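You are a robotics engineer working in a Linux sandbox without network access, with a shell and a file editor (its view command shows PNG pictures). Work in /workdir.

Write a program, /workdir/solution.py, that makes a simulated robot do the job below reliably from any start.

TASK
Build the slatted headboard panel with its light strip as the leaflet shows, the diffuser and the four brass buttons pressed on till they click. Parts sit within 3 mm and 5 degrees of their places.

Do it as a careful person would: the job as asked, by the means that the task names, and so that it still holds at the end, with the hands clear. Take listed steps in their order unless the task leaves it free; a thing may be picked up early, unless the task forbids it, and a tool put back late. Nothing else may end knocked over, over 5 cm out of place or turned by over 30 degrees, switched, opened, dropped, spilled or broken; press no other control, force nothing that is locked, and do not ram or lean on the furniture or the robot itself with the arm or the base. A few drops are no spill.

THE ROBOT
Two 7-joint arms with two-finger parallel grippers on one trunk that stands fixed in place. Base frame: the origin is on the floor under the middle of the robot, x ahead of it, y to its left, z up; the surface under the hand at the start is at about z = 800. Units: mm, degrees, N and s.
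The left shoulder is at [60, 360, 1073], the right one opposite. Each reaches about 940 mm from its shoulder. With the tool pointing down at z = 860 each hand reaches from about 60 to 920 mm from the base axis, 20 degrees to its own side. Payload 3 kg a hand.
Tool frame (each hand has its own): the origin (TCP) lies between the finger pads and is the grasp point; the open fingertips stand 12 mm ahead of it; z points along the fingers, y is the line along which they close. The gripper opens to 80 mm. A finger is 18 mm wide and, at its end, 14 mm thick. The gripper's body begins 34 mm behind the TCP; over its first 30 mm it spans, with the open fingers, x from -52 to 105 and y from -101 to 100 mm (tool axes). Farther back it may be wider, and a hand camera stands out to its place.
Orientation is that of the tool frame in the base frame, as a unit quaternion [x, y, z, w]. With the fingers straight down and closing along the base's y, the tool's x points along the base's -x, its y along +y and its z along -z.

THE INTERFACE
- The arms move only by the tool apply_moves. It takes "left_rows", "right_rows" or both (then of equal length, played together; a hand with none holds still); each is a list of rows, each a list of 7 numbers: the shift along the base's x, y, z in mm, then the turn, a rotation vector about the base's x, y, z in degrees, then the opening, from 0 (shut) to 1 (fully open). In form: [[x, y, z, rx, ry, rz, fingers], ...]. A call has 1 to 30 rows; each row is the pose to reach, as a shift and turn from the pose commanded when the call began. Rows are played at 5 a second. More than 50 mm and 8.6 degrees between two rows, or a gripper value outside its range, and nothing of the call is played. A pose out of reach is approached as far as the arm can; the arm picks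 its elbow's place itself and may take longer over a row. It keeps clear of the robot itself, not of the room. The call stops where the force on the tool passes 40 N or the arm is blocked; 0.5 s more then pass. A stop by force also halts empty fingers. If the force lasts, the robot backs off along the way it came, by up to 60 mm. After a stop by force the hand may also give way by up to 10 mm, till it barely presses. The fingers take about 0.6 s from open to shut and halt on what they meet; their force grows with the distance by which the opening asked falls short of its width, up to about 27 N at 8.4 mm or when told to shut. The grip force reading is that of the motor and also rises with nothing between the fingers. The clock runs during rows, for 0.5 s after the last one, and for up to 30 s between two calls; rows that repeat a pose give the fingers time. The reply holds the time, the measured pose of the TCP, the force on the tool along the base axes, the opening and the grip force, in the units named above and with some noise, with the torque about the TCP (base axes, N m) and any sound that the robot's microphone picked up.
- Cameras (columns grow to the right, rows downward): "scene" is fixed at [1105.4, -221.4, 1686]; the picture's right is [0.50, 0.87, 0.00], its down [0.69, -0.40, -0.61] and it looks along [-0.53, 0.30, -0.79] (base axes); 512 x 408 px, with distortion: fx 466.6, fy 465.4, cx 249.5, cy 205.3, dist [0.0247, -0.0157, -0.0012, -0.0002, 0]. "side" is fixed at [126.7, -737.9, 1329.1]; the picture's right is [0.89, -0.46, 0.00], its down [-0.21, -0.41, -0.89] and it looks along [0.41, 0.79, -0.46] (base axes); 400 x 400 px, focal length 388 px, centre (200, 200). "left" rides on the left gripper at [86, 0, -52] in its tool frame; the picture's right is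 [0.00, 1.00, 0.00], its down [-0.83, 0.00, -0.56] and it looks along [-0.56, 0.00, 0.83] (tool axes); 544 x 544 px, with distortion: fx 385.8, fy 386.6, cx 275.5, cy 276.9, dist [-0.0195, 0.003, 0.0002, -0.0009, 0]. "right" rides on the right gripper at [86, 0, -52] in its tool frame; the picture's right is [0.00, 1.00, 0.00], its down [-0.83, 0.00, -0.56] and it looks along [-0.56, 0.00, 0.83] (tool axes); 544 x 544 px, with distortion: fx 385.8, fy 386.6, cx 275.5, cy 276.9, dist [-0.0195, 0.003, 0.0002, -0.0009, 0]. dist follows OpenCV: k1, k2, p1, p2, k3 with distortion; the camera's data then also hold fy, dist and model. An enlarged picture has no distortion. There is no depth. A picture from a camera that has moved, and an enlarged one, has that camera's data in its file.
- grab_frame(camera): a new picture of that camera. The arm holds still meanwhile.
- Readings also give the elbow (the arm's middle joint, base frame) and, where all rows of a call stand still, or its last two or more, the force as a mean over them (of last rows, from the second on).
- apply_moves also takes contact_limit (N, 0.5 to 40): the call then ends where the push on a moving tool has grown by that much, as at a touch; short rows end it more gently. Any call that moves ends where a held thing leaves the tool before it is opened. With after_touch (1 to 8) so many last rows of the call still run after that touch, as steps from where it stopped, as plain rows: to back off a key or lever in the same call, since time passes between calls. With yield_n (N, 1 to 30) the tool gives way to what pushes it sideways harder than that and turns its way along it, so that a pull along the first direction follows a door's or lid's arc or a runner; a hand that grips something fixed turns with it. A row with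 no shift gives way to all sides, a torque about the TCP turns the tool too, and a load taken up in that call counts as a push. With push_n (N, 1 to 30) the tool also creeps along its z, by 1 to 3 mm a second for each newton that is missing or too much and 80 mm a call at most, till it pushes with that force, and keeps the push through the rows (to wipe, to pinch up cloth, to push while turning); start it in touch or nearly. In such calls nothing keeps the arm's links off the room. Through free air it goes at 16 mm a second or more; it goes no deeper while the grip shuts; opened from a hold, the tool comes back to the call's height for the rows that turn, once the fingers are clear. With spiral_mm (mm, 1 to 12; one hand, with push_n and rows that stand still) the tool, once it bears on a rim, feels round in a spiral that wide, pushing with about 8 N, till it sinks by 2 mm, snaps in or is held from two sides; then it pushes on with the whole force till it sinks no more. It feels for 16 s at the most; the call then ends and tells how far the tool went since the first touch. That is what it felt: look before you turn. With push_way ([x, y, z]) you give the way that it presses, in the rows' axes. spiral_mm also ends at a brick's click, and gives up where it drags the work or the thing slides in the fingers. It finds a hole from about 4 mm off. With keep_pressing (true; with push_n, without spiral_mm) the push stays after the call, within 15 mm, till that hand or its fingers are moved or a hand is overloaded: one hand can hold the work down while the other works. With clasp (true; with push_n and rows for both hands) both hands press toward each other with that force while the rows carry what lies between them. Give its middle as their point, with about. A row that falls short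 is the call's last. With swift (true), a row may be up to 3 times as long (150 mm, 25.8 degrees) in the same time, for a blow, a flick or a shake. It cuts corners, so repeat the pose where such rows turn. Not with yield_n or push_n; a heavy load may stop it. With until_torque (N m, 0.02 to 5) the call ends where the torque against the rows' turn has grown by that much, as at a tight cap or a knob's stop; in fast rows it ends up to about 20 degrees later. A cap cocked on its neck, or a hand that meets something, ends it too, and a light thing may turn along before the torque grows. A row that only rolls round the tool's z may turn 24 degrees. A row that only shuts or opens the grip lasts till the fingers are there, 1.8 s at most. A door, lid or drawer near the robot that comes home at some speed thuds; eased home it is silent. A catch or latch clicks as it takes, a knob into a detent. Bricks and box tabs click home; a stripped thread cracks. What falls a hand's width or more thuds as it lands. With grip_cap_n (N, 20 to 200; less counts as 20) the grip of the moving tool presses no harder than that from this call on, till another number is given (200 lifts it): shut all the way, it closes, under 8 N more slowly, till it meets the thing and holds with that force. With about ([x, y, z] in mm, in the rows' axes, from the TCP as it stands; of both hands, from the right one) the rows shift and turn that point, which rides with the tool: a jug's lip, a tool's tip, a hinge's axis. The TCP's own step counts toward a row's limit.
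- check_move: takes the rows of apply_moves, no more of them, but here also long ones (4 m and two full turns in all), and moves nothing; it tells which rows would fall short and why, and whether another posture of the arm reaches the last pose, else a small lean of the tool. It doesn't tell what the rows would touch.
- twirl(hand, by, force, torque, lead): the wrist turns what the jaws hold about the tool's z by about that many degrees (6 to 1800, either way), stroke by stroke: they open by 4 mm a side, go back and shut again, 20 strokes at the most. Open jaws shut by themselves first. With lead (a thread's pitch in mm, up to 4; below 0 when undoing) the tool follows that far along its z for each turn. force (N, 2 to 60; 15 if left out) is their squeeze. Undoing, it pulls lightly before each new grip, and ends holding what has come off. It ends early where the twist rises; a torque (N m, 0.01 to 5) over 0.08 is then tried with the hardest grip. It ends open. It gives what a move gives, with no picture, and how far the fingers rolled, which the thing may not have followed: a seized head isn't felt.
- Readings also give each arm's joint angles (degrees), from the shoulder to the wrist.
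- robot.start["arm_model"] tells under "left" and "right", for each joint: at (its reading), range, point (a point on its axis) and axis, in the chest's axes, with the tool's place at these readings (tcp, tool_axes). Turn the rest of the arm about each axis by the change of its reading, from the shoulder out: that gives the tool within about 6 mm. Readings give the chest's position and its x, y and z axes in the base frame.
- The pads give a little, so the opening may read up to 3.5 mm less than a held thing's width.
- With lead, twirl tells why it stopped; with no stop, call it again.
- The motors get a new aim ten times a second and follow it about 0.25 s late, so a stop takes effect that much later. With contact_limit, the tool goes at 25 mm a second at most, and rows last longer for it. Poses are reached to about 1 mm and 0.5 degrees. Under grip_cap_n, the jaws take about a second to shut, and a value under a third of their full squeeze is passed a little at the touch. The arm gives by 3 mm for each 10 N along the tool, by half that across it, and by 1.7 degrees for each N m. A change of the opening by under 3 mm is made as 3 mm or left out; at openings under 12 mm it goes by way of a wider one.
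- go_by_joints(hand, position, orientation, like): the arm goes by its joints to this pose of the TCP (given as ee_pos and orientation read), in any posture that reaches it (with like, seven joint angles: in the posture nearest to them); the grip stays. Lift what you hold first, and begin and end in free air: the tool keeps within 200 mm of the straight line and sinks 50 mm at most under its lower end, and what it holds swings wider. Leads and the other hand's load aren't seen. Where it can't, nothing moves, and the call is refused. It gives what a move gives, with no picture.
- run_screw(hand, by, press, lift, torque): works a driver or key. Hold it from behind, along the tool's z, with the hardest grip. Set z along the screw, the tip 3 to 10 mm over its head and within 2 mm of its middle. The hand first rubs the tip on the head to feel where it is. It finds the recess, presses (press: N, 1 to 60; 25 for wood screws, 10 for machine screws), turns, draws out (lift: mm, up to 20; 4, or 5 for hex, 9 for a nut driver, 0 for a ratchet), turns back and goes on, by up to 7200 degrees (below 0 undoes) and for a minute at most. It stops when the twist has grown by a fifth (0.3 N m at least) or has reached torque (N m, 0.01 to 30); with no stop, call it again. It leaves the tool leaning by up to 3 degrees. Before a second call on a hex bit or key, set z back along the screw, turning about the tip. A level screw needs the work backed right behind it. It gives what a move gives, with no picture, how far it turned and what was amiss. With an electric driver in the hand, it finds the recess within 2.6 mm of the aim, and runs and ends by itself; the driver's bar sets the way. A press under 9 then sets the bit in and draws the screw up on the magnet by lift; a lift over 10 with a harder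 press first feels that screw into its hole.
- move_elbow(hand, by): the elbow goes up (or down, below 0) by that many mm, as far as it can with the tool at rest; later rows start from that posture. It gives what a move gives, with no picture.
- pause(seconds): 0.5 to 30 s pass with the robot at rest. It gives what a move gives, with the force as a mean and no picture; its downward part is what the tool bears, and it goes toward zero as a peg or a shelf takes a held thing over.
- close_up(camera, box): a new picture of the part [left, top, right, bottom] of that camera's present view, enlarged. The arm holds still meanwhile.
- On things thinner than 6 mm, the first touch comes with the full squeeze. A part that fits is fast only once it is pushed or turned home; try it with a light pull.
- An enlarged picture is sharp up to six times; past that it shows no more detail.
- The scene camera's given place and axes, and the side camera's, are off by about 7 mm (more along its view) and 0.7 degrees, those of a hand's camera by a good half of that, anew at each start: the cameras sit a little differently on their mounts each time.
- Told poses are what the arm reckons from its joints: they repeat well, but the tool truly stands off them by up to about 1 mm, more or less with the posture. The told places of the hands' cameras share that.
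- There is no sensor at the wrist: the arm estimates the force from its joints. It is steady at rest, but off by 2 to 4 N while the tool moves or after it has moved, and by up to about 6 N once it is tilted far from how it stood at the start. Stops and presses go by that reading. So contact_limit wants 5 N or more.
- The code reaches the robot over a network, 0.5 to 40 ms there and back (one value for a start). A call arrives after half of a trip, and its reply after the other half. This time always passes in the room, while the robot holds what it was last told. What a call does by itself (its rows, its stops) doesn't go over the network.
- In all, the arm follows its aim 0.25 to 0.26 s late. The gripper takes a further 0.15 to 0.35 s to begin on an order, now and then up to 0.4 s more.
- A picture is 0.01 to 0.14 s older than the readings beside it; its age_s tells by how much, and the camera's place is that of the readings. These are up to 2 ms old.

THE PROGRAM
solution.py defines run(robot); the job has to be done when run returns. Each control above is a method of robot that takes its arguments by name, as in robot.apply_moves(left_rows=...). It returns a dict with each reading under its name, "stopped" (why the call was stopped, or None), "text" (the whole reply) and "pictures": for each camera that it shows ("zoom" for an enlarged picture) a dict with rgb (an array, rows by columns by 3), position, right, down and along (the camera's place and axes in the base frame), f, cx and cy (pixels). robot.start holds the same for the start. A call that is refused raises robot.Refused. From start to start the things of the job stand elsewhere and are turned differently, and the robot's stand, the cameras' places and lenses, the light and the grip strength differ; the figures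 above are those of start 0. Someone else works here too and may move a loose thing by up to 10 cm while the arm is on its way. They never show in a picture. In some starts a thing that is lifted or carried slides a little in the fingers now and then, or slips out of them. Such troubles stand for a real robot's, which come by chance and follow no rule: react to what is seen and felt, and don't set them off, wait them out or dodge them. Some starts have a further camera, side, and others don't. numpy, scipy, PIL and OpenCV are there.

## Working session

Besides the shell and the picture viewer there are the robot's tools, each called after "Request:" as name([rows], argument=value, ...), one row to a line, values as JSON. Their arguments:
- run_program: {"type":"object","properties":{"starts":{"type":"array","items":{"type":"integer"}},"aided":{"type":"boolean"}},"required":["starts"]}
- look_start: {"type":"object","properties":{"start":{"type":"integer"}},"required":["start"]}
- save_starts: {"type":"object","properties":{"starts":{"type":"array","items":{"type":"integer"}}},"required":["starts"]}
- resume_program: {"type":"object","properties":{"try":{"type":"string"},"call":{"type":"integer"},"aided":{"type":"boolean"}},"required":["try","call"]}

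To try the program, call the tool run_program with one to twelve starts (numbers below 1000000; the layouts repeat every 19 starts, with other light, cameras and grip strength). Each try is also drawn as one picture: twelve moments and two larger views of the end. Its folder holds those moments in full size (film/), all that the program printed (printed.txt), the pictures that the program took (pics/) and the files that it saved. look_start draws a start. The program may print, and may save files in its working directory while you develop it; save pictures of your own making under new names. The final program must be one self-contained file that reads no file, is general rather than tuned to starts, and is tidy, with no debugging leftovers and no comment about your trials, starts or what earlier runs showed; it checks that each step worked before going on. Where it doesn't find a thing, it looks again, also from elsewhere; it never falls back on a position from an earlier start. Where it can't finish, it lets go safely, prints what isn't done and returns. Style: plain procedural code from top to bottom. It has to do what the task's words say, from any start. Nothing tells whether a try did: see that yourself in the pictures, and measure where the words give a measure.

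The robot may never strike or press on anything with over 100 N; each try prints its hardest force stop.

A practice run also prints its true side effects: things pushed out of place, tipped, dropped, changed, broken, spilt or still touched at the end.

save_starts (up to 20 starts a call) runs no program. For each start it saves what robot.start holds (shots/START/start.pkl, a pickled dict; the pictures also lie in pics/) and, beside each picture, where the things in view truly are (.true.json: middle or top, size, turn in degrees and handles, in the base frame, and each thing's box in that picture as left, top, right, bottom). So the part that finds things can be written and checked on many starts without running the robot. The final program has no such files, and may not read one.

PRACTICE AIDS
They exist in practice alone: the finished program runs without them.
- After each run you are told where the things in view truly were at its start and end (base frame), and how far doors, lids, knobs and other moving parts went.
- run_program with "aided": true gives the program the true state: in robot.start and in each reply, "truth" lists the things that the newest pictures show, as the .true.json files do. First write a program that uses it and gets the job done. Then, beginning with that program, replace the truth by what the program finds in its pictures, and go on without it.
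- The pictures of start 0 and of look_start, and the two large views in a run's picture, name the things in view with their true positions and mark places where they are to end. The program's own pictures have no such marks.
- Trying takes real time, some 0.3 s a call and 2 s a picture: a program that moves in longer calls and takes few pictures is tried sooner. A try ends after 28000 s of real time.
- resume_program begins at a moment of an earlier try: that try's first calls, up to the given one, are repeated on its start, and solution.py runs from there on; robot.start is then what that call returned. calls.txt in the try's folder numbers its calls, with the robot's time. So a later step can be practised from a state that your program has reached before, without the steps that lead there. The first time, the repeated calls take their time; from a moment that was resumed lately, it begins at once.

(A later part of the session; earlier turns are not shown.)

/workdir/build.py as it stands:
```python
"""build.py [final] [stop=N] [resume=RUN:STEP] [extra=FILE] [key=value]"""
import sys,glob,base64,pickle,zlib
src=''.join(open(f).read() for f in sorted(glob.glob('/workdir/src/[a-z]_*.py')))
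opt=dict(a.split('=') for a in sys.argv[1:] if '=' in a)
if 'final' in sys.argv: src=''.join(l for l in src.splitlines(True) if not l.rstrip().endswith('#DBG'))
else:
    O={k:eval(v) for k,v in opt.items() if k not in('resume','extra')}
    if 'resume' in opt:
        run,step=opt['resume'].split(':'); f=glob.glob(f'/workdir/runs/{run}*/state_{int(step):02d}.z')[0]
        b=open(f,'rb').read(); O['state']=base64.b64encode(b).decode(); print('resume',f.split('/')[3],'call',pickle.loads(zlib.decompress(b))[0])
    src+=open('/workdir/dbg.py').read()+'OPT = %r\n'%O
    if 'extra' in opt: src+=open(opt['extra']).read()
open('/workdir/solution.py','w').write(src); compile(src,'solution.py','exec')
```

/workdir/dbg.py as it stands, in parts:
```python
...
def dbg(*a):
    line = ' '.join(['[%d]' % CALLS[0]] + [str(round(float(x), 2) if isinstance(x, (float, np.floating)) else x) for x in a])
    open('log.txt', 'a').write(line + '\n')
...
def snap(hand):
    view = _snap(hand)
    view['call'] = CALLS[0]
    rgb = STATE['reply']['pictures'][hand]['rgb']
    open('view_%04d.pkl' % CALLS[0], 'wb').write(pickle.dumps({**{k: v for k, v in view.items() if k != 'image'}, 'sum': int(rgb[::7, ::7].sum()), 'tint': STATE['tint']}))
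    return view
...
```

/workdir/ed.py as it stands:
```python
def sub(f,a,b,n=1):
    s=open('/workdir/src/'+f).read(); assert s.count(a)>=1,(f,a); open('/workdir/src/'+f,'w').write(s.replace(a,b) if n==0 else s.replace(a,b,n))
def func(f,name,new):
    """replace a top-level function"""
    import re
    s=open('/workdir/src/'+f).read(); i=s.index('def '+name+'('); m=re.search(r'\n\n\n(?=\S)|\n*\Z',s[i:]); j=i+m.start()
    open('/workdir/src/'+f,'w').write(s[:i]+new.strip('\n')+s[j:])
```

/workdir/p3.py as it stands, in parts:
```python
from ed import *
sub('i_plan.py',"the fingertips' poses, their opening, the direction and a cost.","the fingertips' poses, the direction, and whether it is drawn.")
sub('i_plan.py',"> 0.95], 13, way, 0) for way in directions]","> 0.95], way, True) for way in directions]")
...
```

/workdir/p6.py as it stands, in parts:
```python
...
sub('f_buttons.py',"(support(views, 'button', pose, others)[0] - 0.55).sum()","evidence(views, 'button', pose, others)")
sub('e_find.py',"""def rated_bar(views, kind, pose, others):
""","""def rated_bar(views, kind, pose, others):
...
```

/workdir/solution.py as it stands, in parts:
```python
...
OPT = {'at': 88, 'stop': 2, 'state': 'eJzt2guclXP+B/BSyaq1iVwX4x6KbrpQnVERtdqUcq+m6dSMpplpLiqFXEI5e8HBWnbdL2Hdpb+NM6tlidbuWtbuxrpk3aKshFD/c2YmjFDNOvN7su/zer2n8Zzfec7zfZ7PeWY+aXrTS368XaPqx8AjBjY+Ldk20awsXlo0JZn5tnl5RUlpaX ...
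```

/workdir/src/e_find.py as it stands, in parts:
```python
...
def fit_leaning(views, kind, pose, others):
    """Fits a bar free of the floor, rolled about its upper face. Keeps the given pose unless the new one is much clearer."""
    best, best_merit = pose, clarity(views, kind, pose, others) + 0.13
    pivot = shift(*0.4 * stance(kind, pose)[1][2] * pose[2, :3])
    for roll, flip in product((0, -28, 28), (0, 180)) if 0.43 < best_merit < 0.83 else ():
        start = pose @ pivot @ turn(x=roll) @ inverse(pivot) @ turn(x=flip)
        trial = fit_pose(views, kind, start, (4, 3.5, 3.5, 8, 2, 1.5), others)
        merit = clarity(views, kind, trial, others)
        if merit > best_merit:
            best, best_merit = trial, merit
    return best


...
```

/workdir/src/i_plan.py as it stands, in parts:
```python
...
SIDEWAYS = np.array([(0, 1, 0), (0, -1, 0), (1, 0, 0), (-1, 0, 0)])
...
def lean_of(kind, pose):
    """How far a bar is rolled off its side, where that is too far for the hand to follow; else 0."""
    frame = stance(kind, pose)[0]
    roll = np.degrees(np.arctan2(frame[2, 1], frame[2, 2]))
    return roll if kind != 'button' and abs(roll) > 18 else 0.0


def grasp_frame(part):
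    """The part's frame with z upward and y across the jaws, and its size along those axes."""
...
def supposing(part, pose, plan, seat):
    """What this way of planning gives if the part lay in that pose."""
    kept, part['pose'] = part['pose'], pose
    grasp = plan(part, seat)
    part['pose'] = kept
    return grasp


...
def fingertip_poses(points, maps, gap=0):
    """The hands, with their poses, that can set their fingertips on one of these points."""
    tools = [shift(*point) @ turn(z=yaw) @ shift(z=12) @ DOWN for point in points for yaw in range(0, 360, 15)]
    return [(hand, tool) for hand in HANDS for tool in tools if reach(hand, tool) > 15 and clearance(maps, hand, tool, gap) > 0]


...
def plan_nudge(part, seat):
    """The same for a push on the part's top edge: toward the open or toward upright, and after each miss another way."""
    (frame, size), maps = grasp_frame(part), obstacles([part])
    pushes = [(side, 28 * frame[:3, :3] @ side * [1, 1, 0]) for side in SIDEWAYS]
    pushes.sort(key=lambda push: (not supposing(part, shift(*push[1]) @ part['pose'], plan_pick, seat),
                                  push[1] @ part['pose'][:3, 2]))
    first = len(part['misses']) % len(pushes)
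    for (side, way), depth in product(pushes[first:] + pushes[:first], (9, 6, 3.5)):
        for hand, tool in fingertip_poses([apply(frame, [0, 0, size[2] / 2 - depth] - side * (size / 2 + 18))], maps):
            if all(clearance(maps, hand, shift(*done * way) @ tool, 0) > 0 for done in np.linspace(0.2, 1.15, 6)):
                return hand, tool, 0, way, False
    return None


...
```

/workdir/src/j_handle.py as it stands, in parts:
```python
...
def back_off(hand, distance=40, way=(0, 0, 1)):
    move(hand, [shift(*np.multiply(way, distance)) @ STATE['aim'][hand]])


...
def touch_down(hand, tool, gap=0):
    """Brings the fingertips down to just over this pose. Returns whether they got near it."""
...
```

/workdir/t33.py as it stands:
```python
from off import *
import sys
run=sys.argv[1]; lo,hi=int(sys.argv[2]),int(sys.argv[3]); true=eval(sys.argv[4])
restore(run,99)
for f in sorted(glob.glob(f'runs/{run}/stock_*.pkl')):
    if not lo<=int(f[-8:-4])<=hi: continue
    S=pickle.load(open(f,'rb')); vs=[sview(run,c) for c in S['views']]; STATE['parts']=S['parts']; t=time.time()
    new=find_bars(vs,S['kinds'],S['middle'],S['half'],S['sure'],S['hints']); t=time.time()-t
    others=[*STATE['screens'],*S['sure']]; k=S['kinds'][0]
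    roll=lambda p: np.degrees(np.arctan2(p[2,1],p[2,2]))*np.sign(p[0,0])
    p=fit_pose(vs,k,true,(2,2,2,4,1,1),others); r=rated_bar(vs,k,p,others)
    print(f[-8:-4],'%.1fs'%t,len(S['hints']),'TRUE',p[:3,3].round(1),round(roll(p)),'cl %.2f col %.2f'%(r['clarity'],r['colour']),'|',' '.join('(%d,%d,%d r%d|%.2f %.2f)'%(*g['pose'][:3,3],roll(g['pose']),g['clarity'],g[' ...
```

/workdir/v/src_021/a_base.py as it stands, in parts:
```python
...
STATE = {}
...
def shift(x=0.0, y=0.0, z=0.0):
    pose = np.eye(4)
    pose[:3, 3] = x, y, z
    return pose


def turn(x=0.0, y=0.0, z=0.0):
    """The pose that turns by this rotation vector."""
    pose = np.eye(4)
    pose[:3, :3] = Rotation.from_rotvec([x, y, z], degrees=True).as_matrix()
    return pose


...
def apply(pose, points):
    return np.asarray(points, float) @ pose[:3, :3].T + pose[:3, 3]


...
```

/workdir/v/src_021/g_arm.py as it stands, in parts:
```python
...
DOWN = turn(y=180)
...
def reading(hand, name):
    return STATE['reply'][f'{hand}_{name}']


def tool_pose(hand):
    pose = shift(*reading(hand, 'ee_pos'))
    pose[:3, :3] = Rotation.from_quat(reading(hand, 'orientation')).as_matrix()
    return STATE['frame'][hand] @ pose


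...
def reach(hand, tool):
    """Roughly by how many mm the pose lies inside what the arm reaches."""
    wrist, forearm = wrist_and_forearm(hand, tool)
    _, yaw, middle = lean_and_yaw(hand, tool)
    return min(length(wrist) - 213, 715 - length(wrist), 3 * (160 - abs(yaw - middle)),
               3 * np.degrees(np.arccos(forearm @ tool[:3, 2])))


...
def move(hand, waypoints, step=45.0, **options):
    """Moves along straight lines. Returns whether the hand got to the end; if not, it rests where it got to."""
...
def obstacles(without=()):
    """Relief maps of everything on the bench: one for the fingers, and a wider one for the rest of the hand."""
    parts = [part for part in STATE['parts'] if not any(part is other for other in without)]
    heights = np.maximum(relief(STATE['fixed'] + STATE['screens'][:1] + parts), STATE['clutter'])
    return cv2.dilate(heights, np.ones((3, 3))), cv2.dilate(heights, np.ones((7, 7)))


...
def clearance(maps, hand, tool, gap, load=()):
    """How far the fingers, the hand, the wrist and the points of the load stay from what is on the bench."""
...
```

Request:
resume_program(try="021_start127", call=88)

```text
start 127: the program ran to its end; ended at 322 s after 28 calls; force stops 0; side effects: none; picture: runs/022_start127/film.png
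truly, at the start (base frame, mm): notched batten middle [502.0, -120.0, 822.0], turned 0.0 degrees; oak capping rail middle [502.0, -230.0, 831.0], turned 0.0 degrees; notched batten middle [502.0, -173.0, 822.0], turned 0.0 degrees; oak capping rail middle [502.0, -292.0, 831.0], turned 0.0 degrees; walnut slat middle [372.0, 355.0, 825.0], turned 0.0 degrees; oak slat middle [423.0, 355.0, 825.0], turned 0.0 degrees; oak slat middle [474.0, 355.0, 825.0], turned 0.0 degrees; oak slat middle [525.0, 355.0, 825.0], turned 0.0 degrees; walnut slat middle [576.0, 355.0, 825.0], turned 0.0 degrees; oak slat middle [705.0, 402.0, 814.0], turned 154.0 degrees; aluminium light channel middle [565.0, 540.0, 818.0], turned 111.0 degrees; light strip middle [372.0, 168.0, 817.0], turned 0.0 degrees; opal diffuser middle [372.0, -8.0, 816.0], turned 0.0 degrees; brass cover button middle [400.0, -345.0, 819.0], turned -90.0 degrees; brass cover button middle [399.0, -402.0, 807.0], turned -116.0 degrees; brass cover button middle [540.0, -402.0, 807.0], turned 134.0 degrees
truly, at the end (base frame, mm): notched batten middle [575.0, 80.0, 834.0], turned 90.0 degrees; oak capping rail middle [502.0, -230.0, 831.0], turned 0.0 degrees; notched batten middle [485.0, 80.0, 834.0], turned 90.0 degrees; oak capping rail middle [502.0, -292.0, 831.0], turned 0.0 degrees; walnut slat middle [372.0, 355.0, 825.0], turned 0.0 degrees; oak slat middle [423.0, 355.0, 825.0], turned 0.0 degrees; oak slat middle [474.0, 355.0, 825.0], turned 0.0 degrees; oak slat middle [525.0, 355.0, 825.0], turned 0.0 degrees; walnut slat middle [576.0, 355.0, 825.0], turned 0.0 degrees; oak slat middle [705.0, 402.0, 814.0], turned 154.0 degrees; aluminium light channel middle [565.0, 540.0, 818.0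], turned 111.0 degrees; light strip middle [372.0, 168.0, 817.0], turned 0.0 degrees; opal diffuser middle [372.0, -8.0, 816.0], turned 0.0 degrees; brass cover button middle [400.0, -345.0, 819.0], turned -90.0 degrees; brass cover button middle [399.0, -402.0, 807.0], turned -116.0 degrees; brass cover button middle [540.0, -402.0, 807.0], turned 134.0 degrees
```

```bash
cd /workdir; export OMP_NUM_THREADS=1; sed -e 's/\s\+/ /g' runs/022_start127/log.txt | cut -c1-170; python - <<'E'
from ed import *
sub('i_plan.py',"""    pushes.sort(key=lambda push: (not supposing(part, shift(*push[1]) @ part['pose'], plan_pick, seat),
                                  push[1] @ part['pose'][:3, 2]))
""","""    pushes.sort(key=lambda push: push[1] @ part['pose'][:3, 2])
    if not lean_of(part['kind'], part['pose']):
        pushes.sort(key=lambda push: supposing(part, shift(*push[1]) @ part['pose'], plan_pick, seat) is None)
""")
sub('i_plan.py',"toward the open or toward upright,","toward upright or toward the open,")
E
python build.py resume=021_start129:10 at=345 stop=11
```

```text
[88] ==== step 1 batten cpu 1
[92] inspect batten [ -19. -204.1 -9.1] yaw 14.2 tilt 176.8 clarity 0.63
[96] inspect batten [ -18.3 -206.7 2.9] yaw 14.1 tilt 23.5 clarity 0.72
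[98] pick batten right cost 0.0 play 16 hold [-54. -0. 8.75] pitch 23.49 fix [ 0.01 -0.48 -0.26] 0.95 support 0.6 535
[101] miss [-0.34 -0.14 -0.41]
[102] gap 21.2 True
[106] hold change [-1.01 -0.76 -4.11] [-0.68 1.49 -0.32] merit 0.69 20
[106] assembly [-0.59 0.15 0.61] 0.18 0.71
[109] hover miss [0.16 0.25]
[110] lowered [ 0.51 -0.02 0.77] [-1.8, -0.1, 4.1] False
[116] assembly [-0.15 0.42 0.39] 0.15 0.71
[116] seated batten [ 0.12 -0.24 0.37] [-0.03 0.07 0.07] 0.73 0.61
[116] ==== step 2 channel cpu 52
resume 021_start129 call 330
```

Request:
resume_program(try="021_start129", call=345)

```text
start 129: the program ran to its end; ended at 1131 s after 185 calls; force stops 0; side effects: none; picture: runs/023_start129/film.png
truly, at the start (base frame, mm): notched batten middle [552.0, -170.0, 822.0], turned 0.0 degrees; oak capping rail middle [552.0, -280.0, 831.0], turned 0.0 degrees; notched batten middle [552.0, -223.0, 822.0], turned 0.0 degrees; oak capping rail middle [552.0, -342.0, 831.0], turned 0.0 degrees; walnut slat middle [444.0, 467.0, 825.0], turned -41.0 degrees; oak slat middle [473.0, 305.0, 825.0], turned 0.0 degrees; oak slat middle [524.0, 305.0, 825.0], turned 0.0 degrees; oak slat middle [575.0, 305.0, 825.0], turned 0.0 degrees; walnut slat middle [626.0, 305.0, 825.0], turned 0.0 degrees; oak slat middle [678.0, 351.0, 825.0], turned 1.0 degrees; aluminium light channel middle [602.0, 478.0, 821.0], turned 95.0 degrees; light strip middle [422.0, 118.0, 817.0], turned 0.0 degrees; opal diffuser middle [422.0, -58.0, 816.0], turned 0.0 degrees; brass cover button middle [445.0, -458.0, 807.0], turned -125.0 degrees; brass cover button middle [702.0, -385.0, 819.0], turned -125.0 degrees; brass cover button middle [615.0,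 -441.0, 807.0], turned -128.0 degrees
truly, at the end (base frame, mm): notched batten middle [627.0, 28.0, 834.0], turned -90.0 degrees; oak capping rail middle [552.0, -280.0, 831.0], turned 0.0 degrees; notched batten middle [537.0, 29.0, 834.0], turned 90.0 degrees; oak capping rail middle [552.0, -342.0, 831.0], turned 0.0 degrees; walnut slat middle [582.0, 99.0, 847.0], turned 90.0 degrees; oak slat middle [582.0, 64.0, 842.0], turned 90.0 degrees; oak slat middle [581.0, -8.0, 842.0], turned 90.0 degrees; oak slat middle [582.0, -80.0, 842.0], turned -90.0 degrees; walnut slat middle [582.0, -43.0, 842.0], turned -90.0 degrees; oak slat middle [582.0, 136.0, 842.0], turned -90.0 degrees; aluminium light channel middle [582.0, 28.0, 838.0], turned 90.0 degrees; light strip middle [582.0, 28.0, 847.0], turned 90.0 degrees; opal diffuser middle [582.0, 28.0, 852.0], turned 90.0 degrees; brass cover button middle [445.0, -458.0, 807.0], turned -125.0 degrees; brass cover button middle [702.0, -385.0, 819.0], turned -125.0 degrees; brass cover button middle [615.0, -441.0, 807.0], turned -128.0 degrees
Not done: walnut slat, rail, rail, button, button, button, button
```

```bash
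cd /workdir; sed -e 's/\s\+/ /g' runs/023_start129/log.txt | cut -c1-170 | head -50
```

```text
[345] ==== step 10 walnut slat cpu 1
[349] GONE walnut slat [-137.4 437.17 1.91]
[353] scan 6 
[357] scan 7 wal(0,59,34|0.57)
[361] inspect walnut slat [ 0.7 71.8 23.3] yaw 180.0 tilt 36.2 clarity 0.70
[361] MAKE ROOM walnut slat None None [ -0.01 -28. 0. ]
[365] SLIDE [ -0.01 -28. 0. ] False touch 0.17 [0.2, 0.3, 0.0]
[366] slid [ 0.39 -16.94 2.17] [-2.6, 1.9, 2.9]
[372] inspect walnut slat [ 0.6 70. 23.2] yaw -180.0 tilt 37.5 clarity 0.71
[372] MAKE ROOM walnut slat None None [28. 0.02 0. ]
[376] SLIDE [28. 0.02 0. ] False touch -0.11 [-0.1, -0.4, 0.7]
[377] slid [10.81 -0.3 -0.61] [-1.1, -0.8, -1.2]
[382] inspect walnut slat [ 1.7 70. 23.8] yaw 179.9 tilt 37.1 clarity 0.69
[382] MAKE ROOM walnut slat None None [28. -0.02 -0. ]
[386] SLIDE [28. -0.02 -0. ] False touch -0.33 [-1.2, 0.1, 0.8]
[387] slid [10.06 -0.36 -0.23] [-1.7, 2.3, -0.2]
[392] inspect walnut slat [ 2.1 70. 23.9] yaw -180.0 tilt 37.1 clarity 0.70
[392] MAKE ROOM walnut slat None None [-0.01 28. 0. ]
[396] SLIDE [-0.01 28. 0. ] False touch -0.33 [-0.2, -1.1, 0.4]
[397] slid [ 0.31 30.1 5.47] [1.4, -0.2, 0.2]
[402] inspect walnut slat [ 2.1 69.9 23.7] yaw 179.9 tilt 37.0 clarity 0.67
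[402] MAKE ROOM walnut slat None None [ -0.04 -28. 0. ]
[406] SLIDE [ -0.04 -28. 0. ] False touch 0.48 [-1.4, -0.9, 0.7]
[407] slid [ 0.76 -14.89 1.48] [-1.4, 1.2, 0.2]
[413] inspect walnut slat [ 2.1 69.9 23.7] yaw 180.0 tilt 37.1 clarity 0.70
[413] MAKE ROOM walnut slat None None [-28. 0. 0.]
[417] SLIDE [-28. 0. 0.] False touch -0.27 [0.4, 0.9, 0.7]
[418] slid [-12.05 0.71 1.13] [1.3, 1.1, -2.4]
[423] inspect walnut slat [-1.2 70.3 23.5] yaw -179.4 tilt 36.6 clarity 0.68
[423] MAKE ROOM walnut slat None None [-28. -0.3 -0. ]
[427] SLIDE [-28. -0.3 -0. ] False touch 0.27 [-0.6, -0.3, 0.4]
[428] slid [-8.91 0.62 0.47] [-0.4, 2.5, -0.6]
[433] inspect walnut slat [-1.6 70.2 23.4] yaw 0.8 tilt 36.4 clarity 0.67
[433] MAKE ROOM walnut slat None None [-0.4 28. 0. ]
[437] SLIDE [-0.4 28. 0. ] False touch 0.11 [0.3, 0.8, -0.1]
[438] slid [-0.27 25.51 4.81] [-1.1, 2.0, -0.8]
[443] inspect walnut slat [-1.9 69.6 23.8] yaw 0.0 tilt 36.4 clarity 0.67
[443] MAKE ROOM walnut slat None None [ 0.01 -28. 0. ]
[447] SLIDE [ 0.01 -28. 0. ] False touch -0.11 [0.8, 2.1, 1.4]
[448] slid [ 0.62 -17.02 3.29] [-1.1, 1.0, 3.9]
[454] inspect walnut slat [-1.5 68.3 23.9] yaw -0.1 tilt 36.9 clarity 0.65
[454] MAKE ROOM walnut slat None None [-28. 0.03 0. ]
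[458] SLIDE [-28. 0.03 0. ] False touch 0.44 [1.4, -0.3, -0.4]
[459] slid [-9.16 0.32 1.54] [0.5, 0.7, 1.0]
[465] inspect walnut slat [-2.1 68.7 23.3] yaw 0.3 tilt 36.3 clarity 0.68
[465] MAKE ROOM walnut slat None None [-28. -0.12 -0. ]
[469] SLIDE [-28. -0.12 -0. ] False touch 0.67 [0.2, 0.7, 1.0]
[470] slid [-8.74 0.35 1.57] [0.9, -0.2, -1.3]
[476] inspect walnut slat [-2.2 69.2 23.9] yaw 0.5 tilt 35.7 clarity 0.67
[476] MAKE ROOM walnut slat None None [-0.24 28. -0. ]
```

```bash
cd /workdir; export OMP_NUM_THREADS=1; python - <<'E'
from ed import *
func('i_plan.py','plan_nudge','''
def plan_nudge(part, seat):
    """The same for a push on the part's top edge: toward upright or toward the open, and after each miss another way."""
    (frame, size), maps, leans = grasp_frame(part), obstacles([part]), lean_of(part['kind'], part['pose'])
    pushes = [(side, 28 * frame[:3, :3] @ side * [1, 1, 0]) for side in (SIDEWAYS[:2] if leans else SIDEWAYS)]
    pushes.sort(key=lambda push: push[1] @ part['pose'][:3, 2])
    if not leans:
        pushes.sort(key=lambda push: supposing(part, shift(*push[1]) @ part['pose'], plan_pick, seat) is None)
    first = len(part['misses']) % len(pushes)
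    for (side, way), depth in product(pushes[first:] + pushes[:first], (2.5,) if leans else (9, 6, 3.5)):
        for hand, tool in fingertip_poses([apply(frame, [0, 0, size[2] / 2 - depth] - side * (size / 2 + 18))], maps):
            if all(clearance(maps, hand, shift(*done * way) @ tool, 0) > 0 for done in np.linspace(0.2, 1.15, 6)):
                return hand, tool, 0, way, False
    return None
''')
E
cat > x_short.py <<'E'

_make_room = make_room
class Enough(Exception): pass
def make_room(part, seat):
    STATE['rooms'] = STATE.get('rooms', 0) + 1
    if STATE['rooms'] > OPT.get('rooms', 4): raise STATE['robot'].Refused('enough')
    _make_room(part, seat)
E
python build.py resume=021_start129:10 at=345 stop=11 extra=x_short.py
```

```text
resume 021_start129 call 330
```

Request:
resume_program(try="021_start129", call=345)

```text
start 129: the program ran to its end; ended at 811 s after 57 calls; force stops 0; side effects: none; picture: runs/024_start129/film.png
truly, at the start (base frame, mm): notched batten middle [552.0, -170.0, 822.0], turned 0.0 degrees; oak capping rail middle [552.0, -280.0, 831.0], turned 0.0 degrees; notched batten middle [552.0, -223.0, 822.0], turned 0.0 degrees; oak capping rail middle [552.0, -342.0, 831.0], turned 0.0 degrees; walnut slat middle [444.0, 467.0, 825.0], turned -41.0 degrees; oak slat middle [473.0, 305.0, 825.0], turned 0.0 degrees; oak slat middle [524.0, 305.0, 825.0], turned 0.0 degrees; oak slat middle [575.0, 305.0, 825.0], turned 0.0 degrees; walnut slat middle [626.0, 305.0, 825.0], turned 0.0 degrees; oak slat middle [678.0, 351.0, 825.0], turned 1.0 degrees; aluminium light channel middle [602.0, 478.0, 821.0], turned 95.0 degrees; light strip middle [422.0, 118.0, 817.0], turned 0.0 degrees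; opal diffuser middle [422.0, -58.0, 816.0], turned 0.0 degrees; brass cover button middle [445.0, -458.0, 807.0], turned -125.0 degrees; brass cover button middle [702.0, -385.0, 819.0], turned -125.0 degrees; brass cover button middle [615.0, -441.0, 807.0], turned -128.0 degrees
truly, at the end (base frame, mm): notched batten middle [626.0, 32.0, 834.0], turned -90.0 degrees; oak capping rail middle [552.0, -280.0, 831.0], turned 0.0 degrees; notched batten middle [536.0, 32.0, 834.0], turned 90.0 degrees; oak capping rail middle [552.0, -342.0, 831.0], turned 0.0 degrees; walnut slat middle [581.0, 102.0, 847.0], turned 90.0 degrees; oak slat middle [581.0, 67.0, 842.0], turned 90.0 degrees; oak slat middle [580.0, -5.0, 842.0], turned 90.0 degrees; oak slat middle [581.0, -77.0, 842.0], turned -90.0 degrees; walnut slat middle [581.0, -41.0, 842.0], turned -90.0 degrees; oak slat middle [581.0, 140.0, 842.0], turned -90.0 degrees; aluminium light channel middle [581.0, 31.0, 838.0], turned 90.0 degrees; opal diffuser middle [581.0, 31.0, 852.0], turned 90.0 degrees; brass cover button middle [445.0, -458.0, 807.0], turned -125.0 degrees; brass cover button middle [702.0, -385.0, 819.0], turned -125.0 degrees; brass cover button middle [615.0, -441.0, 807.0], turned -128.0 degrees; brass cover button middle [507.0, -433.0, 807.0], turned 16.0 degrees
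The robot refused a move: enough
Not done: walnut slat, rail, rail, button, button, button, button
```

```bash
cd /workdir; sed -e 's/\s\+/ /g' runs/024_start129/log.txt | cut -c1-170 | head -40
```

```text
[345] ==== step 10 walnut slat cpu 0
[349] GONE walnut slat [-137.4 437.17 1.91]
[353] scan 6 
[357] scan 7 wal(0,75,23|0.61)
[361] inspect walnut slat [ 0.5 71.5 23.9] yaw 180.0 tilt 36.6 clarity 0.68
[361] MAKE ROOM walnut slat None None [ -0.02 -28. 0. ]
[365] SLIDE [ -0.02 -28. 0. ] False touch 0.35 [0.4, 0.8, -0.1]
[366] slid [ 0.1 -31.74 3.95] [-0.6, 2.0, 0.9]
[371] inspect walnut slat [ 0.5 71.6 23.9] yaw 180.0 tilt 36.5 clarity 0.68
[371] MAKE ROOM walnut slat None None [ 0.02 28. -0. ]
[375] SLIDE [ 0.02 28. -0. ] False touch 0.03 [1.0, 0.1, -0.5]
[376] slid [-0.05 31.72 2.42] [-2.2, -3.2, 4.0]
[381] inspect walnut slat [ 0. 70.9 23.3] yaw -179.9 tilt 40.1 clarity 0.71
[381] MAKE ROOM walnut slat None None [ 0.06 -28. 0. ]
[385] SLIDE [ 0.06 -28. 0. ] False touch 0.33 [0.1, -0.9, 0.4]
[386] slid [ 0.63 -24.57 3.93] [-0.9, 0.0, 0.2]
[391] inspect walnut slat [-0.2 73.1 23.4] yaw -179.9 tilt 49.0 clarity 0.63
[391] MAKE ROOM walnut slat None None [-0.06 28. 0. ]
[395] SLIDE [-0.06 28. 0. ] False touch 0.43 [-0.3, -0.3, 0.0]
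[396] slid [ 0.18 31.76 2.93] [-4.1, -1.7, 5.1]
[401] inspect walnut slat [ 0. 73.6 25.8] yaw 180.0 tilt 51.9 clarity 0.61
[402] ==== step 10 walnut slat cpu 70
```

```bash
cd /workdir; export OMP_NUM_THREADS=1; cat > x_exp.py <<'E'

def make_room(part, seat):
    n = STATE['rooms'] = STATE.get('rooms', -1) + 1
    if n >= len(OPT['tries']): raise STATE['robot'].Refused('enough')
    sign, depth, yaw = OPT['tries'][n]
    frame, size = grasp_frame(part)
    way = np.array([0, sign * 28.0, 0])
    point = frame[:3, 3] + [0, -sign * (size[1] / 2 + 14), size[2] / 2 - depth]
    tool = shift(*point) @ turn(z=yaw) @ shift(z=12) @ DOWN
    dbg('TRY', sign, depth, yaw, reach('left', tool))
    hand = 'left'
    touch_down(hand, tool, 0)
    move(hand, [tool], 2, contact_limit=6)
    for k in range(1, 9):
        ok = move(hand, [shift(*way * k / 7) @ tool], 2, contact_limit=12)
        dbg('   ', (tool_pose(hand) - tool)[:3, 3], reading(hand, 'force'), ok)
        if k == 5: snap('left')
        if not ok: break
    back_off(hand, 30)
E
python build.py resume=021_start129:10 at=345 stop=11 extra=x_exp.py "tries=[(-1,4,90),(1,7,90)]"
```

```text
resume 021_start129 call 330
```

Request:
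resume_program(try="021_start129", call=345)

```text
start 129: the program ran to its end; ended at 775 s after 53 calls; force stops 0; side effects: none; picture: runs/025_start129/film.png
truly, at the start (base frame, mm): notched batten middle [552.0, -170.0, 822.0], turned 0.0 degrees; oak capping rail middle [552.0, -280.0, 831.0], turned 0.0 degrees; notched batten middle [552.0, -223.0, 822.0], turned 0.0 degrees; oak capping rail middle [552.0, -342.0, 831.0], turned 0.0 degrees; walnut slat middle [444.0, 467.0, 825.0], turned -41.0 degrees; oak slat middle [473.0, 305.0, 825.0], turned 0.0 degrees; oak slat middle [524.0, 305.0, 825.0], turned 0.0 degrees; oak slat middle [575.0, 305.0, 825.0], turned 0.0 degrees; walnut slat middle [626.0, 305.0, 825.0], turned 0.0 degrees; oak slat middle [678.0, 351.0, 825.0], turned 1.0 degrees; aluminium light channel middle [602.0, 478.0, 821.0], turned 95.0 degrees; light strip middle [422.0, 118.0, 817.0], turned 0.0 degrees; opal diffuser middle [422.0, -58.0, 816.0], turned 0.0 degrees; brass cover button middle [445.0, -458.0, 807.0], turned -125.0 degrees; brass cover button middle [702.0, -385.0, 819.0], turned -125.0 degrees; brass cover button middle [615.0, -441.0, 807.0], turned -128.0 degrees
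truly, at the end (base frame, mm): notched batten middle [626.0, 31.0, 834.0], turned -90.0 degrees; oak capping rail middle [552.0, -280.0, 831.0], turned 0.0 degrees; notched batten middle [536.0, 31.0, 834.0], turned 90.0 degrees; oak capping rail middle [552.0, -342.0, 831.0], turned 0.0 degrees; walnut slat middle [581.0, 101.0, 847.0], turned 90.0 degrees; oak slat middle [581.0, 66.0, 842.0], turned 90.0 degrees; oak slat middle [580.0, -5.0, 842.0], turned 90.0 degrees; oak slat middle [581.0, -78.0, 842.0], turned -90.0 degrees; walnut slat middle [581.0, -41.0, 842.0], turned -90.0 degrees; oak slat middle [581.0, 139.0, 842.0], turned -90.0 degrees; aluminium light channel middle [581.0, 31.0, 838.0], turned 90.0 degrees; opal diffuser middle [581.0, 31.0, 852.0], turned 90.0 degrees; brass cover button middle [445.0, -458.0, 807.0], turned -125.0 degrees; brass cover button middle [702.0, -385.0, 819.0], turned -125.0 degrees; brass cover button middle [615.0, -441.0, 807.0], turned -128.0 degrees; brass cover button middle [507.0, -433.0, 807.0], turned 16.0 degrees
The robot refused a move: enough
Not done: walnut slat, rail, rail, button, button, button, button
```

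```bash
cd /workdir; sed -e 's/\s\+/ /g' runs/025_start129/log.txt | cut -c1-170 | head -60
```

```text
[345] ==== step 10 walnut slat cpu 0
[349] GONE walnut slat [-137.4 437.17 1.91]
[353] scan 6 
[357] scan 7 wal(0,59,34|0.56)
[361] inspect walnut slat [ 0.6 71.6 24. ] yaw 180.0 tilt 36.2 clarity 0.70
[361] TRY -1 4 90 4.45
[366] [ 0.83 -3.83 0.36] [0.4, 1.9, -1.1] True
[367] [ 0.34 -8.03 0.26] [-1.7, 0.9, -0.5] True
[368] [ 0.55 -12.23 0.26] [-0.1, 1.0, -1.9] True
[369] [ -0.04 -15.73 -0.04] [-0.5, 3.3, -0.3] True
[370] [ 0.46 -18.83 1.36] [-1.8, 3.6, 1.0] True
[372] [ 0.67 -23.03 3.36] [-1.9, 5.7, 6.4] True
[373] SHORT left [ 1. 74. 49.] 5.0 0.33 [] [18.3, 21.5, 7.9, 121.0, -4.7, 37.6, 119.0] -3.17
[374] [ 1.48 -27.62 4.86] [-2.1, 0.7, -0.6] False
[379] inspect walnut slat [ 0.6 70.5 23.9] yaw 180.0 tilt 36.5 clarity 0.70
[379] TRY 1 7 90 -11.77
[379] POOR ROUTE left 14.77 [-10. 92. 188.] [ 1. 40. 76.]
[384] [-0.09 4.02 -0.17] [-0.9, 0.1, -1.8] True
[385] [0.5 8.02 0.53] [-2.0, 0.9, -1.0] True
[386] [ 0.59 11.92 0.53] [0.4, 0.0, -0.8] True
[387] [-0.01 16.22 0.62] [-1.2, 0.1, -3.5] True
[388] [-0.02 19.62 0.32] [0.2, -0.2, 0.7] True
[390] [-0.03 22.12 2.32] [-2.9, -4.9, 4.3] True
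[391] SHORT left [ 1. 68. 46.] 4.92 0.26 [] [29.7, 22.1, -2.8, 120.4, 1.8, 37.3, 115.4] -4.53
[392] [ 0.07 25.52 4.22] [-0.1, -1.5, -2.1] False
[397] inspect walnut slat [ 0.8 70.5 23.5] yaw 0.0 tilt 36.5 clarity 0.70
[398] ==== step 10 walnut slat cpu 48
```

```bash
cd /workdir; export OMP_NUM_THREADS=1; python - <<'E'
from ed import *
func('i_plan.py','plan_nudge','''
def plan_nudge(part, seat):
    """The same for a push on the part's top edge: toward upright or toward the open, and after each miss another way."""
    (frame, size), maps = grasp_frame(part), obstacles([part])
    pushes = [(side, 28 * frame[:3, :3] @ side * [1, 1, 0]) for side in SIDEWAYS]
    pushes.sort(key=lambda push: push[1] @ part['pose'][:3, 2])
    if not lean_of(part['kind'], part['pose']):
        pushes.sort(key=lambda push: supposing(part, shift(*push[1]) @ part['pose'], plan_pick, seat) is None)
    first = len(part['misses']) % len(pushes)
    for (side, way), depth in product(pushes[first:] + pushes[:first], (12, 9, 6, 3.5)):
        for hand, tool in fingertip_poses([apply(frame, [0, 0, size[2] / 2 - depth] - side * (size / 2 + 18))], maps):
            if all(clearance(maps, hand, shift(*done * way) @ tool, 0) > 0 for done in np.linspace(0.2, 1.15, 6)):
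                return hand, tool, 0, way, False
    return None
''')
E
python build.py resume=021_start124:9 at=389 stop=10 extra=x_short.py rooms=5
```

```text
resume 021_start124 call 374
```

Request:
resume_program(try="021_start124", call=389)

```text
start 124: the program ran to its end; ended at 1014 s after 160 calls; force stops 0; side effects: none; picture: runs/026_start124/film.png
truly, at the start (base frame, mm): notched batten middle [552.0, -170.0, 822.0], turned 0.0 degrees; oak capping rail middle [552.0, -280.0, 831.0], turned 0.0 degrees; notched batten middle [552.0, -223.0, 822.0], turned 0.0 degrees; oak capping rail middle [552.0, -342.0, 831.0], turned 0.0 degrees; walnut slat middle [422.0, 305.0, 825.0], turned 0.0 degrees; oak slat middle [611.0, 470.0, 825.0], turned 89.0 degrees; oak slat middle [524.0, 305.0, 825.0], turned 0.0 degrees; oak slat middle [575.0, 305.0, 825.0], turned 0.0 degrees; walnut slat middle [626.0, 305.0, 825.0], turned 0.0 degrees; oak slat middle [677.0, 305.0, 825.0], turned 0.0 degrees; aluminium light channel middle [590.0, 421.0, 821.0], turned -87.0 degrees; light strip middle [422.0, 118.0, 817.0], turned 0.0 degrees; opal diffuser middle [422.0, -58.0, 816.0], turned 0.0 degrees; brass cover button middle [688.0, -397.0, 819.0], turned -17.0 degrees; brass cover button middle [710.0, -439.0, 807.0], turned -88.0 degrees; brass cover button middle [475.0, -452.0, 807.0], turned -100.0 degrees
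truly, at the end (base frame, mm): notched batten middle [627.0, 29.0, 834.0], turned -90.0 degrees; oak capping rail middle [552.0, -280.0, 831.0], turned 0.0 degrees; notched batten middle [536.0, 29.0, 834.0], turned 90.0 degrees; oak capping rail middle [552.0, -342.0, 831.0], turned 0.0 degrees; walnut slat middle [582.0, -43.0, 842.0], turned 90.0 degrees; oak slat middle [582.0, 137.0, 842.0], turned 90.0 degrees; oak slat middle [582.0, -7.0, 842.0], turned -90.0 degrees; oak slat middle [582.0, -79.0, 842.0], turned -90.0 degrees; walnut slat middle [425.0, 32.0, 822.0], turned 2.0 degrees; oak slat middle [582.0, 65.0, 842.0], turned 89.0 degrees; aluminium light channel middle [582.0, 29.0, 838.0], turned -90.0 degrees; light strip middle [582.0, 29.0, 847.0], turned 90.0 degrees; opal diffuser middle [582.0, 29.0, 852.0], turned -90.0 degrees; brass cover button middle [688.0, -397.0, 819.0], turned -17.0 degrees; brass cover button middle [710.0, -439.0, 807.0], turned -88.0 degrees; brass cover button middle [475.0, -452.0, 807.0], turned -100.0 degrees
```

```bash
cd /workdir; sed -e 's/\s\+/ /g' runs/026_start124/log.txt | cut -c1-170 | head -60; python build.py resume=021_start132:16 at=764 extra=x_short.py rooms=5
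```

```text
[389] ==== step 9 walnut slat cpu 1
[393] GONE walnut slat [ 46.17 274.68 1.53]
[397] scan 7 
[401] scan 8 wal(11,-82,35|0.56)
[405] GONE walnut slat [ 11.2 -82.99 35.44]
[409] scan 8 wal(10,-84,34|0.45)
[413] scan 8 wal(10,-74,29|0.63)
[417] inspect walnut slat [ 10.5 -71.3 30.1] yaw 5.6 tilt 22.0 clarity 0.46
[419] pick walnut slat left cost 8.0 play 16 hold [-66. 0. 12.] pitch 21.18 fix [-0.77 -2.13 0.86] 0.61 support 0.43 151
[423] inspect walnut slat [ 10.5 -71.5 29.9] yaw 5.7 tilt 21.9 clarity 0.45
[425] pick walnut slat left cost 18.0 play 16 hold [-66. 0. 12.] pitch 21.12 fix [-0.1 -2.21 0.87] 0.51 support 0.44 151
[429] inspect walnut slat [ 10.6 -71.5 29.5] yaw 5.8 tilt 21.8 clarity 0.47
[431] pick walnut slat left cost 28.0 play 16 hold [-66. 0. 12.] pitch 21.14 fix [-0.04 -2.3 0.85] 0.67 support 0.42 149
[435] inspect walnut slat [ 10.6 -71.5 29.8] yaw 5.6 tilt 21.8 clarity 0.46
[435] MAKE ROOM walnut slat None None [ 2.73 -27.87 -0. ]
[439] SLIDE [ 2.73 -27.87 -0. ] False touch 0.35 [0.1, 0.8, 1.5]
[440] slid [ 0.79 -10.28 1.05] [0.2, 1.6, -0.4]
[445] inspect walnut slat [ 11.7 -75.2 30. ] yaw 6.8 tilt 19.3 clarity 0.46
[447] pick walnut slat left cost 38.0 play 16 hold [-66. 0. 12.] pitch 18.41 fix [-0.83 -2.99 0.38] 0.32 support 0.38 152
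[451] inspect walnut slat [ 11.7 -75.1 30.5] yaw 6.7 tilt 19.5 clarity 0.45
[453] pick walnut slat left cost 48.0 play 16 hold [-66. 0. 12.] pitch 18.6 fix [-1.32 -2.98 0.6 ] 0.03 support 0.38 153
[457] inspect walnut slat [ 11.9 -74.9 30.6] yaw 6.8 tilt 19.4 clarity 0.46
[459] pick walnut slat left cost 58.0 play 16 hold [-66. 0. 12.] pitch 18.56 fix [-0.08 1.31 -0.22] 0.2 support 0.35 152
[463] inspect walnut slat [ 12.1 -75.2 30.3] yaw 6.8 tilt 19.4 clarity 0.46
[463] MAKE ROOM walnut slat None None [ 3.3 -27.8 -0. ]
[467] SLIDE [ 3.3 -27.8 -0. ] False touch 0.33 [1.1, 1.2, 0.7]
[468] slid [ 1.3 -6.48 0.63] [-1.5, 2.5, 2.1]
[475] inspect walnut slat [ 12.5 -76. 28.8] yaw 7.9 tilt 22.2 clarity 0.47
[477] pick walnut slat left cost 68.0 play 16 hold [-66. 0. 12.] pitch 21.44 fix [ 0.55 -2.05 0.79] 0.39 support 0.45 148
[481] inspect walnut slat [ 12.7 -75.8 29.4] yaw 7.8 tilt 22.2 clarity 0.48
[483] pick walnut slat left cost 78.0 play 16 hold [-66. 0. 12.] pitch 21.44 fix [-0.79 -2.02 0.8 ] 0.31 support 0.45 150
[487] inspect walnut slat [ 12.4 -76.1 28.8] yaw 7.8 tilt 22.3 clarity 0.47
[489] pick walnut slat left cost 88.0 play 16 hold [-66. 0. 12.] pitch 21.51 fix [ 0.17 -1.44 1.06] 0.27 support 0.45 149
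[493] inspect walnut slat [ 11.9 -76.1 29.1] yaw 7.8 tilt 22.3 clarity 0.47
[493] MAKE ROOM walnut slat None None [ 3.8 -27.74 0. ]
[497] SLIDE [ 3.8 -27.74 0. ] False touch 0.07 [1.2, -0.2, 1.0]
[498] slid [ 0.76 -5. 0.37] [0.3, 1.1, 0.3]
[503] inspect walnut slat [ 11.7 -75.9 29.1] yaw 7.3 tilt 20.8 clarity 0.46
[505] pick walnut slat left cost 14.47 play 16 hold [-54. 0. 12.] pitch 19.98 fix [-0.02 -1.84 1.27] 0.2 support 0.45 151
[509] inspect walnut slat [ 12.4 -77.9 30.6] yaw 7.3 tilt 125.8 clarity 0.73
[511] pick walnut slat left cost 68.0 play 16 hold [-66. -0. 12.] pitch 126.06 fix [ 1.97 -1.56 0.43] 0.52 support 0.8 210
[514] miss [-0.15 0.07 -0.1 ]
[515] gap 30.9 True
[519] HOLD NOT SEEN 0.46
[519] aside walnut slat [-165. 0. -2.] 90.0
[521] HOLD NOT SEEN 0.35
[522] lowered [-0.56 -0.24 3.51] [0.6, 0.9, 1.3] True
[528] inspect walnut slat [-158.3 274.8 2.1] yaw 90.0 tilt 1.5 clarity 0.90
[530] pick walnut slat left cost 2.66 play 16 hold [-8. -0. 13.5] pitch 0.0 fix [-0.18 -0. -0.25] 0.18 support 0.83 76
[533] miss [ 0.07 0.13 -0.12]
[534] gap 19.4 False
[538] hold change [-0.53 0.14 0.14] [ 0.12 0.53 -0.21] merit 0.7 20
[538] assembly [ 1.67 -0.86 0.31] -0.26 0.77
[542] hover miss [0.15 0.08]
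[543] lowered [-0.04 0.01 0.46] [0.5, 0.4, 2.7] False
[549] assembly [ 1.43 -1.3 0.34] -0.1 0.84
[549] seated walnut slat [ 0.38 -0.12 -0.03] [-1.06 -0.13 0.09] 0.84 0.74
[549] ==== step 10 walnut slat cpu 97
resume 021_start132 call 749
```

Request:
resume_program(try="021_start132", call=764)

```text
start 132: the program ran to its end; ended at 1604 s after 70 calls; force stops 1, the hardest at 40 N; side effects: none; picture: runs/027_start132/film.png
truly, at the start (base frame, mm): notched batten middle [452.0, -170.0, 822.0], turned 0.0 degrees; oak capping rail middle [444.0, -269.0, 831.0], turned 179.0 degrees; notched batten middle [424.0, -213.0, 822.0], turned -3.0 degrees; oak capping rail middle [452.0, -342.0, 831.0], turned 0.0 degrees; walnut slat middle [322.0, 305.0, 825.0], turned 0.0 degrees; oak slat middle [373.0, 305.0, 825.0], turned 0.0 degrees; oak slat middle [424.0, 305.0, 825.0], turned 0.0 degrees; oak slat middle [475.0, 305.0, 825.0], turned 0.0 degrees; walnut slat middle [526.0, 305.0, 825.0], turned 0.0 degrees; oak slat middle [671.0, 323.0, 820.0], turned -101.0 degrees; aluminium light channel middle [402.0, 508.0, 810.0], turned 91.0 degrees; light strip middle [322.0, 118.0, 817.0], turned 0.0 degrees; opal diffuser middle [322.0, -58.0, 816.0], turned 0.0 degrees; brass cover button middle [380.0, -460.0, 807.0], turned -30.0 degrees; brass cover button middle [399.0, -414.0, 819.0], turned -116.0 degrees; brass cover button middle [339.0, -437.0, 807.0], turned -137.0 degrees
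truly, at the end (base frame, mm): notched batten middle [526.0, 30.0, 834.0], turned -90.0 degrees; oak capping rail middle [568.0, 30.0, 843.0], turned 90.0 degrees; notched batten middle [436.0, 31.0, 834.0], turned 90.0 degrees; oak capping rail middle [393.0, 31.0, 843.0], turned -90.0 degrees; walnut slat middle [481.0, 103.0, 842.0], turned 90.0 degrees; oak slat middle [481.0, 67.0, 842.0], turned 90.0 degrees; oak slat middle [480.0, -5.0, 842.0], turned 90.0 degrees; oak slat middle [481.0, -78.0, 842.0], turned -90.0 degrees; walnut slat middle [480.0, -42.0, 842.0], turned -90.0 degrees; oak slat middle [482.0, 139.0, 842.0], turned 90.0 degrees; aluminium light channel middle [481.0, 30.0, 838.0], turned 90.0 degrees; light strip middle [482.0, 30.0, 847.0], turned -90.0 degrees; opal diffuser middle [481.0, 30.0, 852.0], turned 90.0 degrees; brass cover button middle [573.0, -81.0, 870.0], turned 121.0 degrees; brass cover button middle [387.0, -80.0, 870.0], turned -133.0 degrees; brass cover button middle [574.0, 139.0, 870.0], turned -71.0 degrees
```

```bash
cd /workdir; sed -e 's/\s\+/ /g' runs/027_start132/log.txt | grep -v "last look" | cut -c1-170 | head -60
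```

```text
[764] ==== step 16 button cpu 2
[768] GONE button [-141.52 -467.51 -17.9 ]
[772] scan 0 
[776] scan 1 but(62,19,35|0.85)
[780] inspect button [61.5 18.5 36. ] yaw -46.3 tilt 35.5 clarity 0.81
[780] MAKE ROOM button None None [-26.51 -9.02 0. ]
[785] SLIDE [-26.51 -9.02 0. ] False touch 0.59 [1.8, 0.8, 1.8]
[786] slid [-30.16 -9.86 -0.11] [-0.6, 0.7, -0.8]
[791] inspect button [40. 19.6 35.8] yaw -90.1 tilt 40.1 clarity 0.79
[794] pick button right cost 31.36 play 9 hold [ 0. 0. 10.53] pitch 40.08 fix [ 0.76 -0.17 0.1 ] 0.0 support 0.93 25
[797] miss [ 0.01 -0.24 0.53]
[798] gap 17.0 False
[800] aside button [ 40. 230. 0.] 1.68
[802] lowered [ 0.17 -0.08 -1.34] [-0.9, -0.6, 0.5] False
[808] inspect button [ 39.8 228.9 -3.4] yaw -0.0 tilt 1.3 clarity 0.88
[810] pick button right cost 5.2 play 16 hold [-0. -0. 8.54] pitch 1.35 fix [-0.21 -0.14 -0.24] 0.0 support 0.89 49
[813] miss [ 0.22 -0.11 -0.5 ]
[814] gap 16.7 False
[818] hold change [-1.36 -1.18 -0.57] [ 0.01 -0.97 0. ] merit 0.74 3
[821] hover miss [ 0.1 -0.17]
[822] lowered [0.51 0.27 1.7 ] [3.0, 1.6, 5.2] False
[828] SOUND ['heard: snap']
[828] press 16 0.77 [-1.3, -0.9, 1.3]
[834] ==== step 17 end cpu 17
```

```bash
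cd /workdir; export OMP_NUM_THREADS=1; python - <<'E'
from ed import *
sub('e_find.py',"for roll, flip in product((0, -28, 28), (0, 180)) if","for roll, side in product((0, -28, 28), (0, 90, 180, 270)) if")
sub('e_find.py',"@ turn(x=flip)\n","@ turn(x=side)\n")
E
(python t33.py 026_start124 397 435 "shift(10.7,-74,30.4)@turn(z=5.5)@turn(x=126.7)" | cut -c1-170 > v/o1.txt &
python t33.py 021_start124 389 425 "shift(10.7,-74,30.4)@turn(z=5.5)@turn(x=126.7)" | cut -c1-170 > v/o2.txt; wait); cat v/o1.txt v/o2.txt
```

```text
0395 6.7s 0 TRUE [ 10.9 -74.   30.5] 127 cl 0.79 col 0.75 | (10,-84,36 r-22|0.45 0.56) (43,-56,33 r0|0.26 0.42) (11,-73,31 r126|0.73 0.75) (55,-54,30 r4|0.33 0.49)
0399 4.6s 0 TRUE [ 10.7 -73.8  30.8] 128 cl 0.84 col 0.84 | (16,-59,27 r77|0.29 0.35) (11,-84,32 r-29|0.55 0.59) (10,-74,29 r130|0.83 0.83)
0403 7.1s 0 TRUE [ 10.8 -74.   29.7] 128 cl 0.75 col 0.80 | (11,-84,35 r-20|0.49 0.59) (16,-52,36 r-15|0.19 0.16)
0407 7.3s 1 TRUE [ 10.9 -73.3  31.5] 128 cl 0.69 col 0.67 | (10,-83,33 r-23|0.36 0.51) (-44,-79,40 r-19|0.14 0.34) (10,-83,36 r-27|0.38 0.51) (11,-82,35 r-22|0.36 0.51) (
0411 7.2s 0 TRUE [ 11.  -73.8  32.4] 126 cl 0.68 col 0.77 | (10,-84,33 r-14|0.46 0.57) (47,-56,33 r0|0.28 0.44) (10,-84,33 r-14|0.46 0.57) (47,-56,33 r0|0.28 0.44)
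0415 4.4s 0 TRUE [ 10.5 -74.1  30.1] 128 cl 0.83 col 0.85 | (11,-83,34 r-32|0.58 0.60) (10,-74,30 r127|0.83 0.85)
0419 7.2s 0 TRUE [ 10.7 -73.9  30.8] 128 cl 0.75 col 0.82 | (10,-73,30 r129|0.75 0.83) (12,-85,31 r-11|0.48 0.57) (18,-56,33 r0|0.29 0.34)
0423 10.0s 1 TRUE [ 10.7 -73.9  27.5] 127 cl 0.63 col 0.70 | (10,-73,30 r127|0.78 0.70) (-19,-64,42 r-90|0.21 0.35) (11,-83,33 r-26|0.42 0.54) (19,-56,34 r0|0.24 0.38) (1Traceback (most recent call last):
  File "/workdir/t33.py", line 4, in <module>
    restore(run,99)
    ~~~~~~~^^^^^^^^
  File "/workdir/off.py", line 35, in restore
    f=glob.glob(f'/workdir/runs/{run}*/state_{int(step):02d}.z')[0]
      ~~~~~~~~~~~~~~~~~~~~~~~~~~~~~~~~~~~~~~~~~~~~~~~~~~~~~~~~~~^^^
IndexError: list index out of range
```

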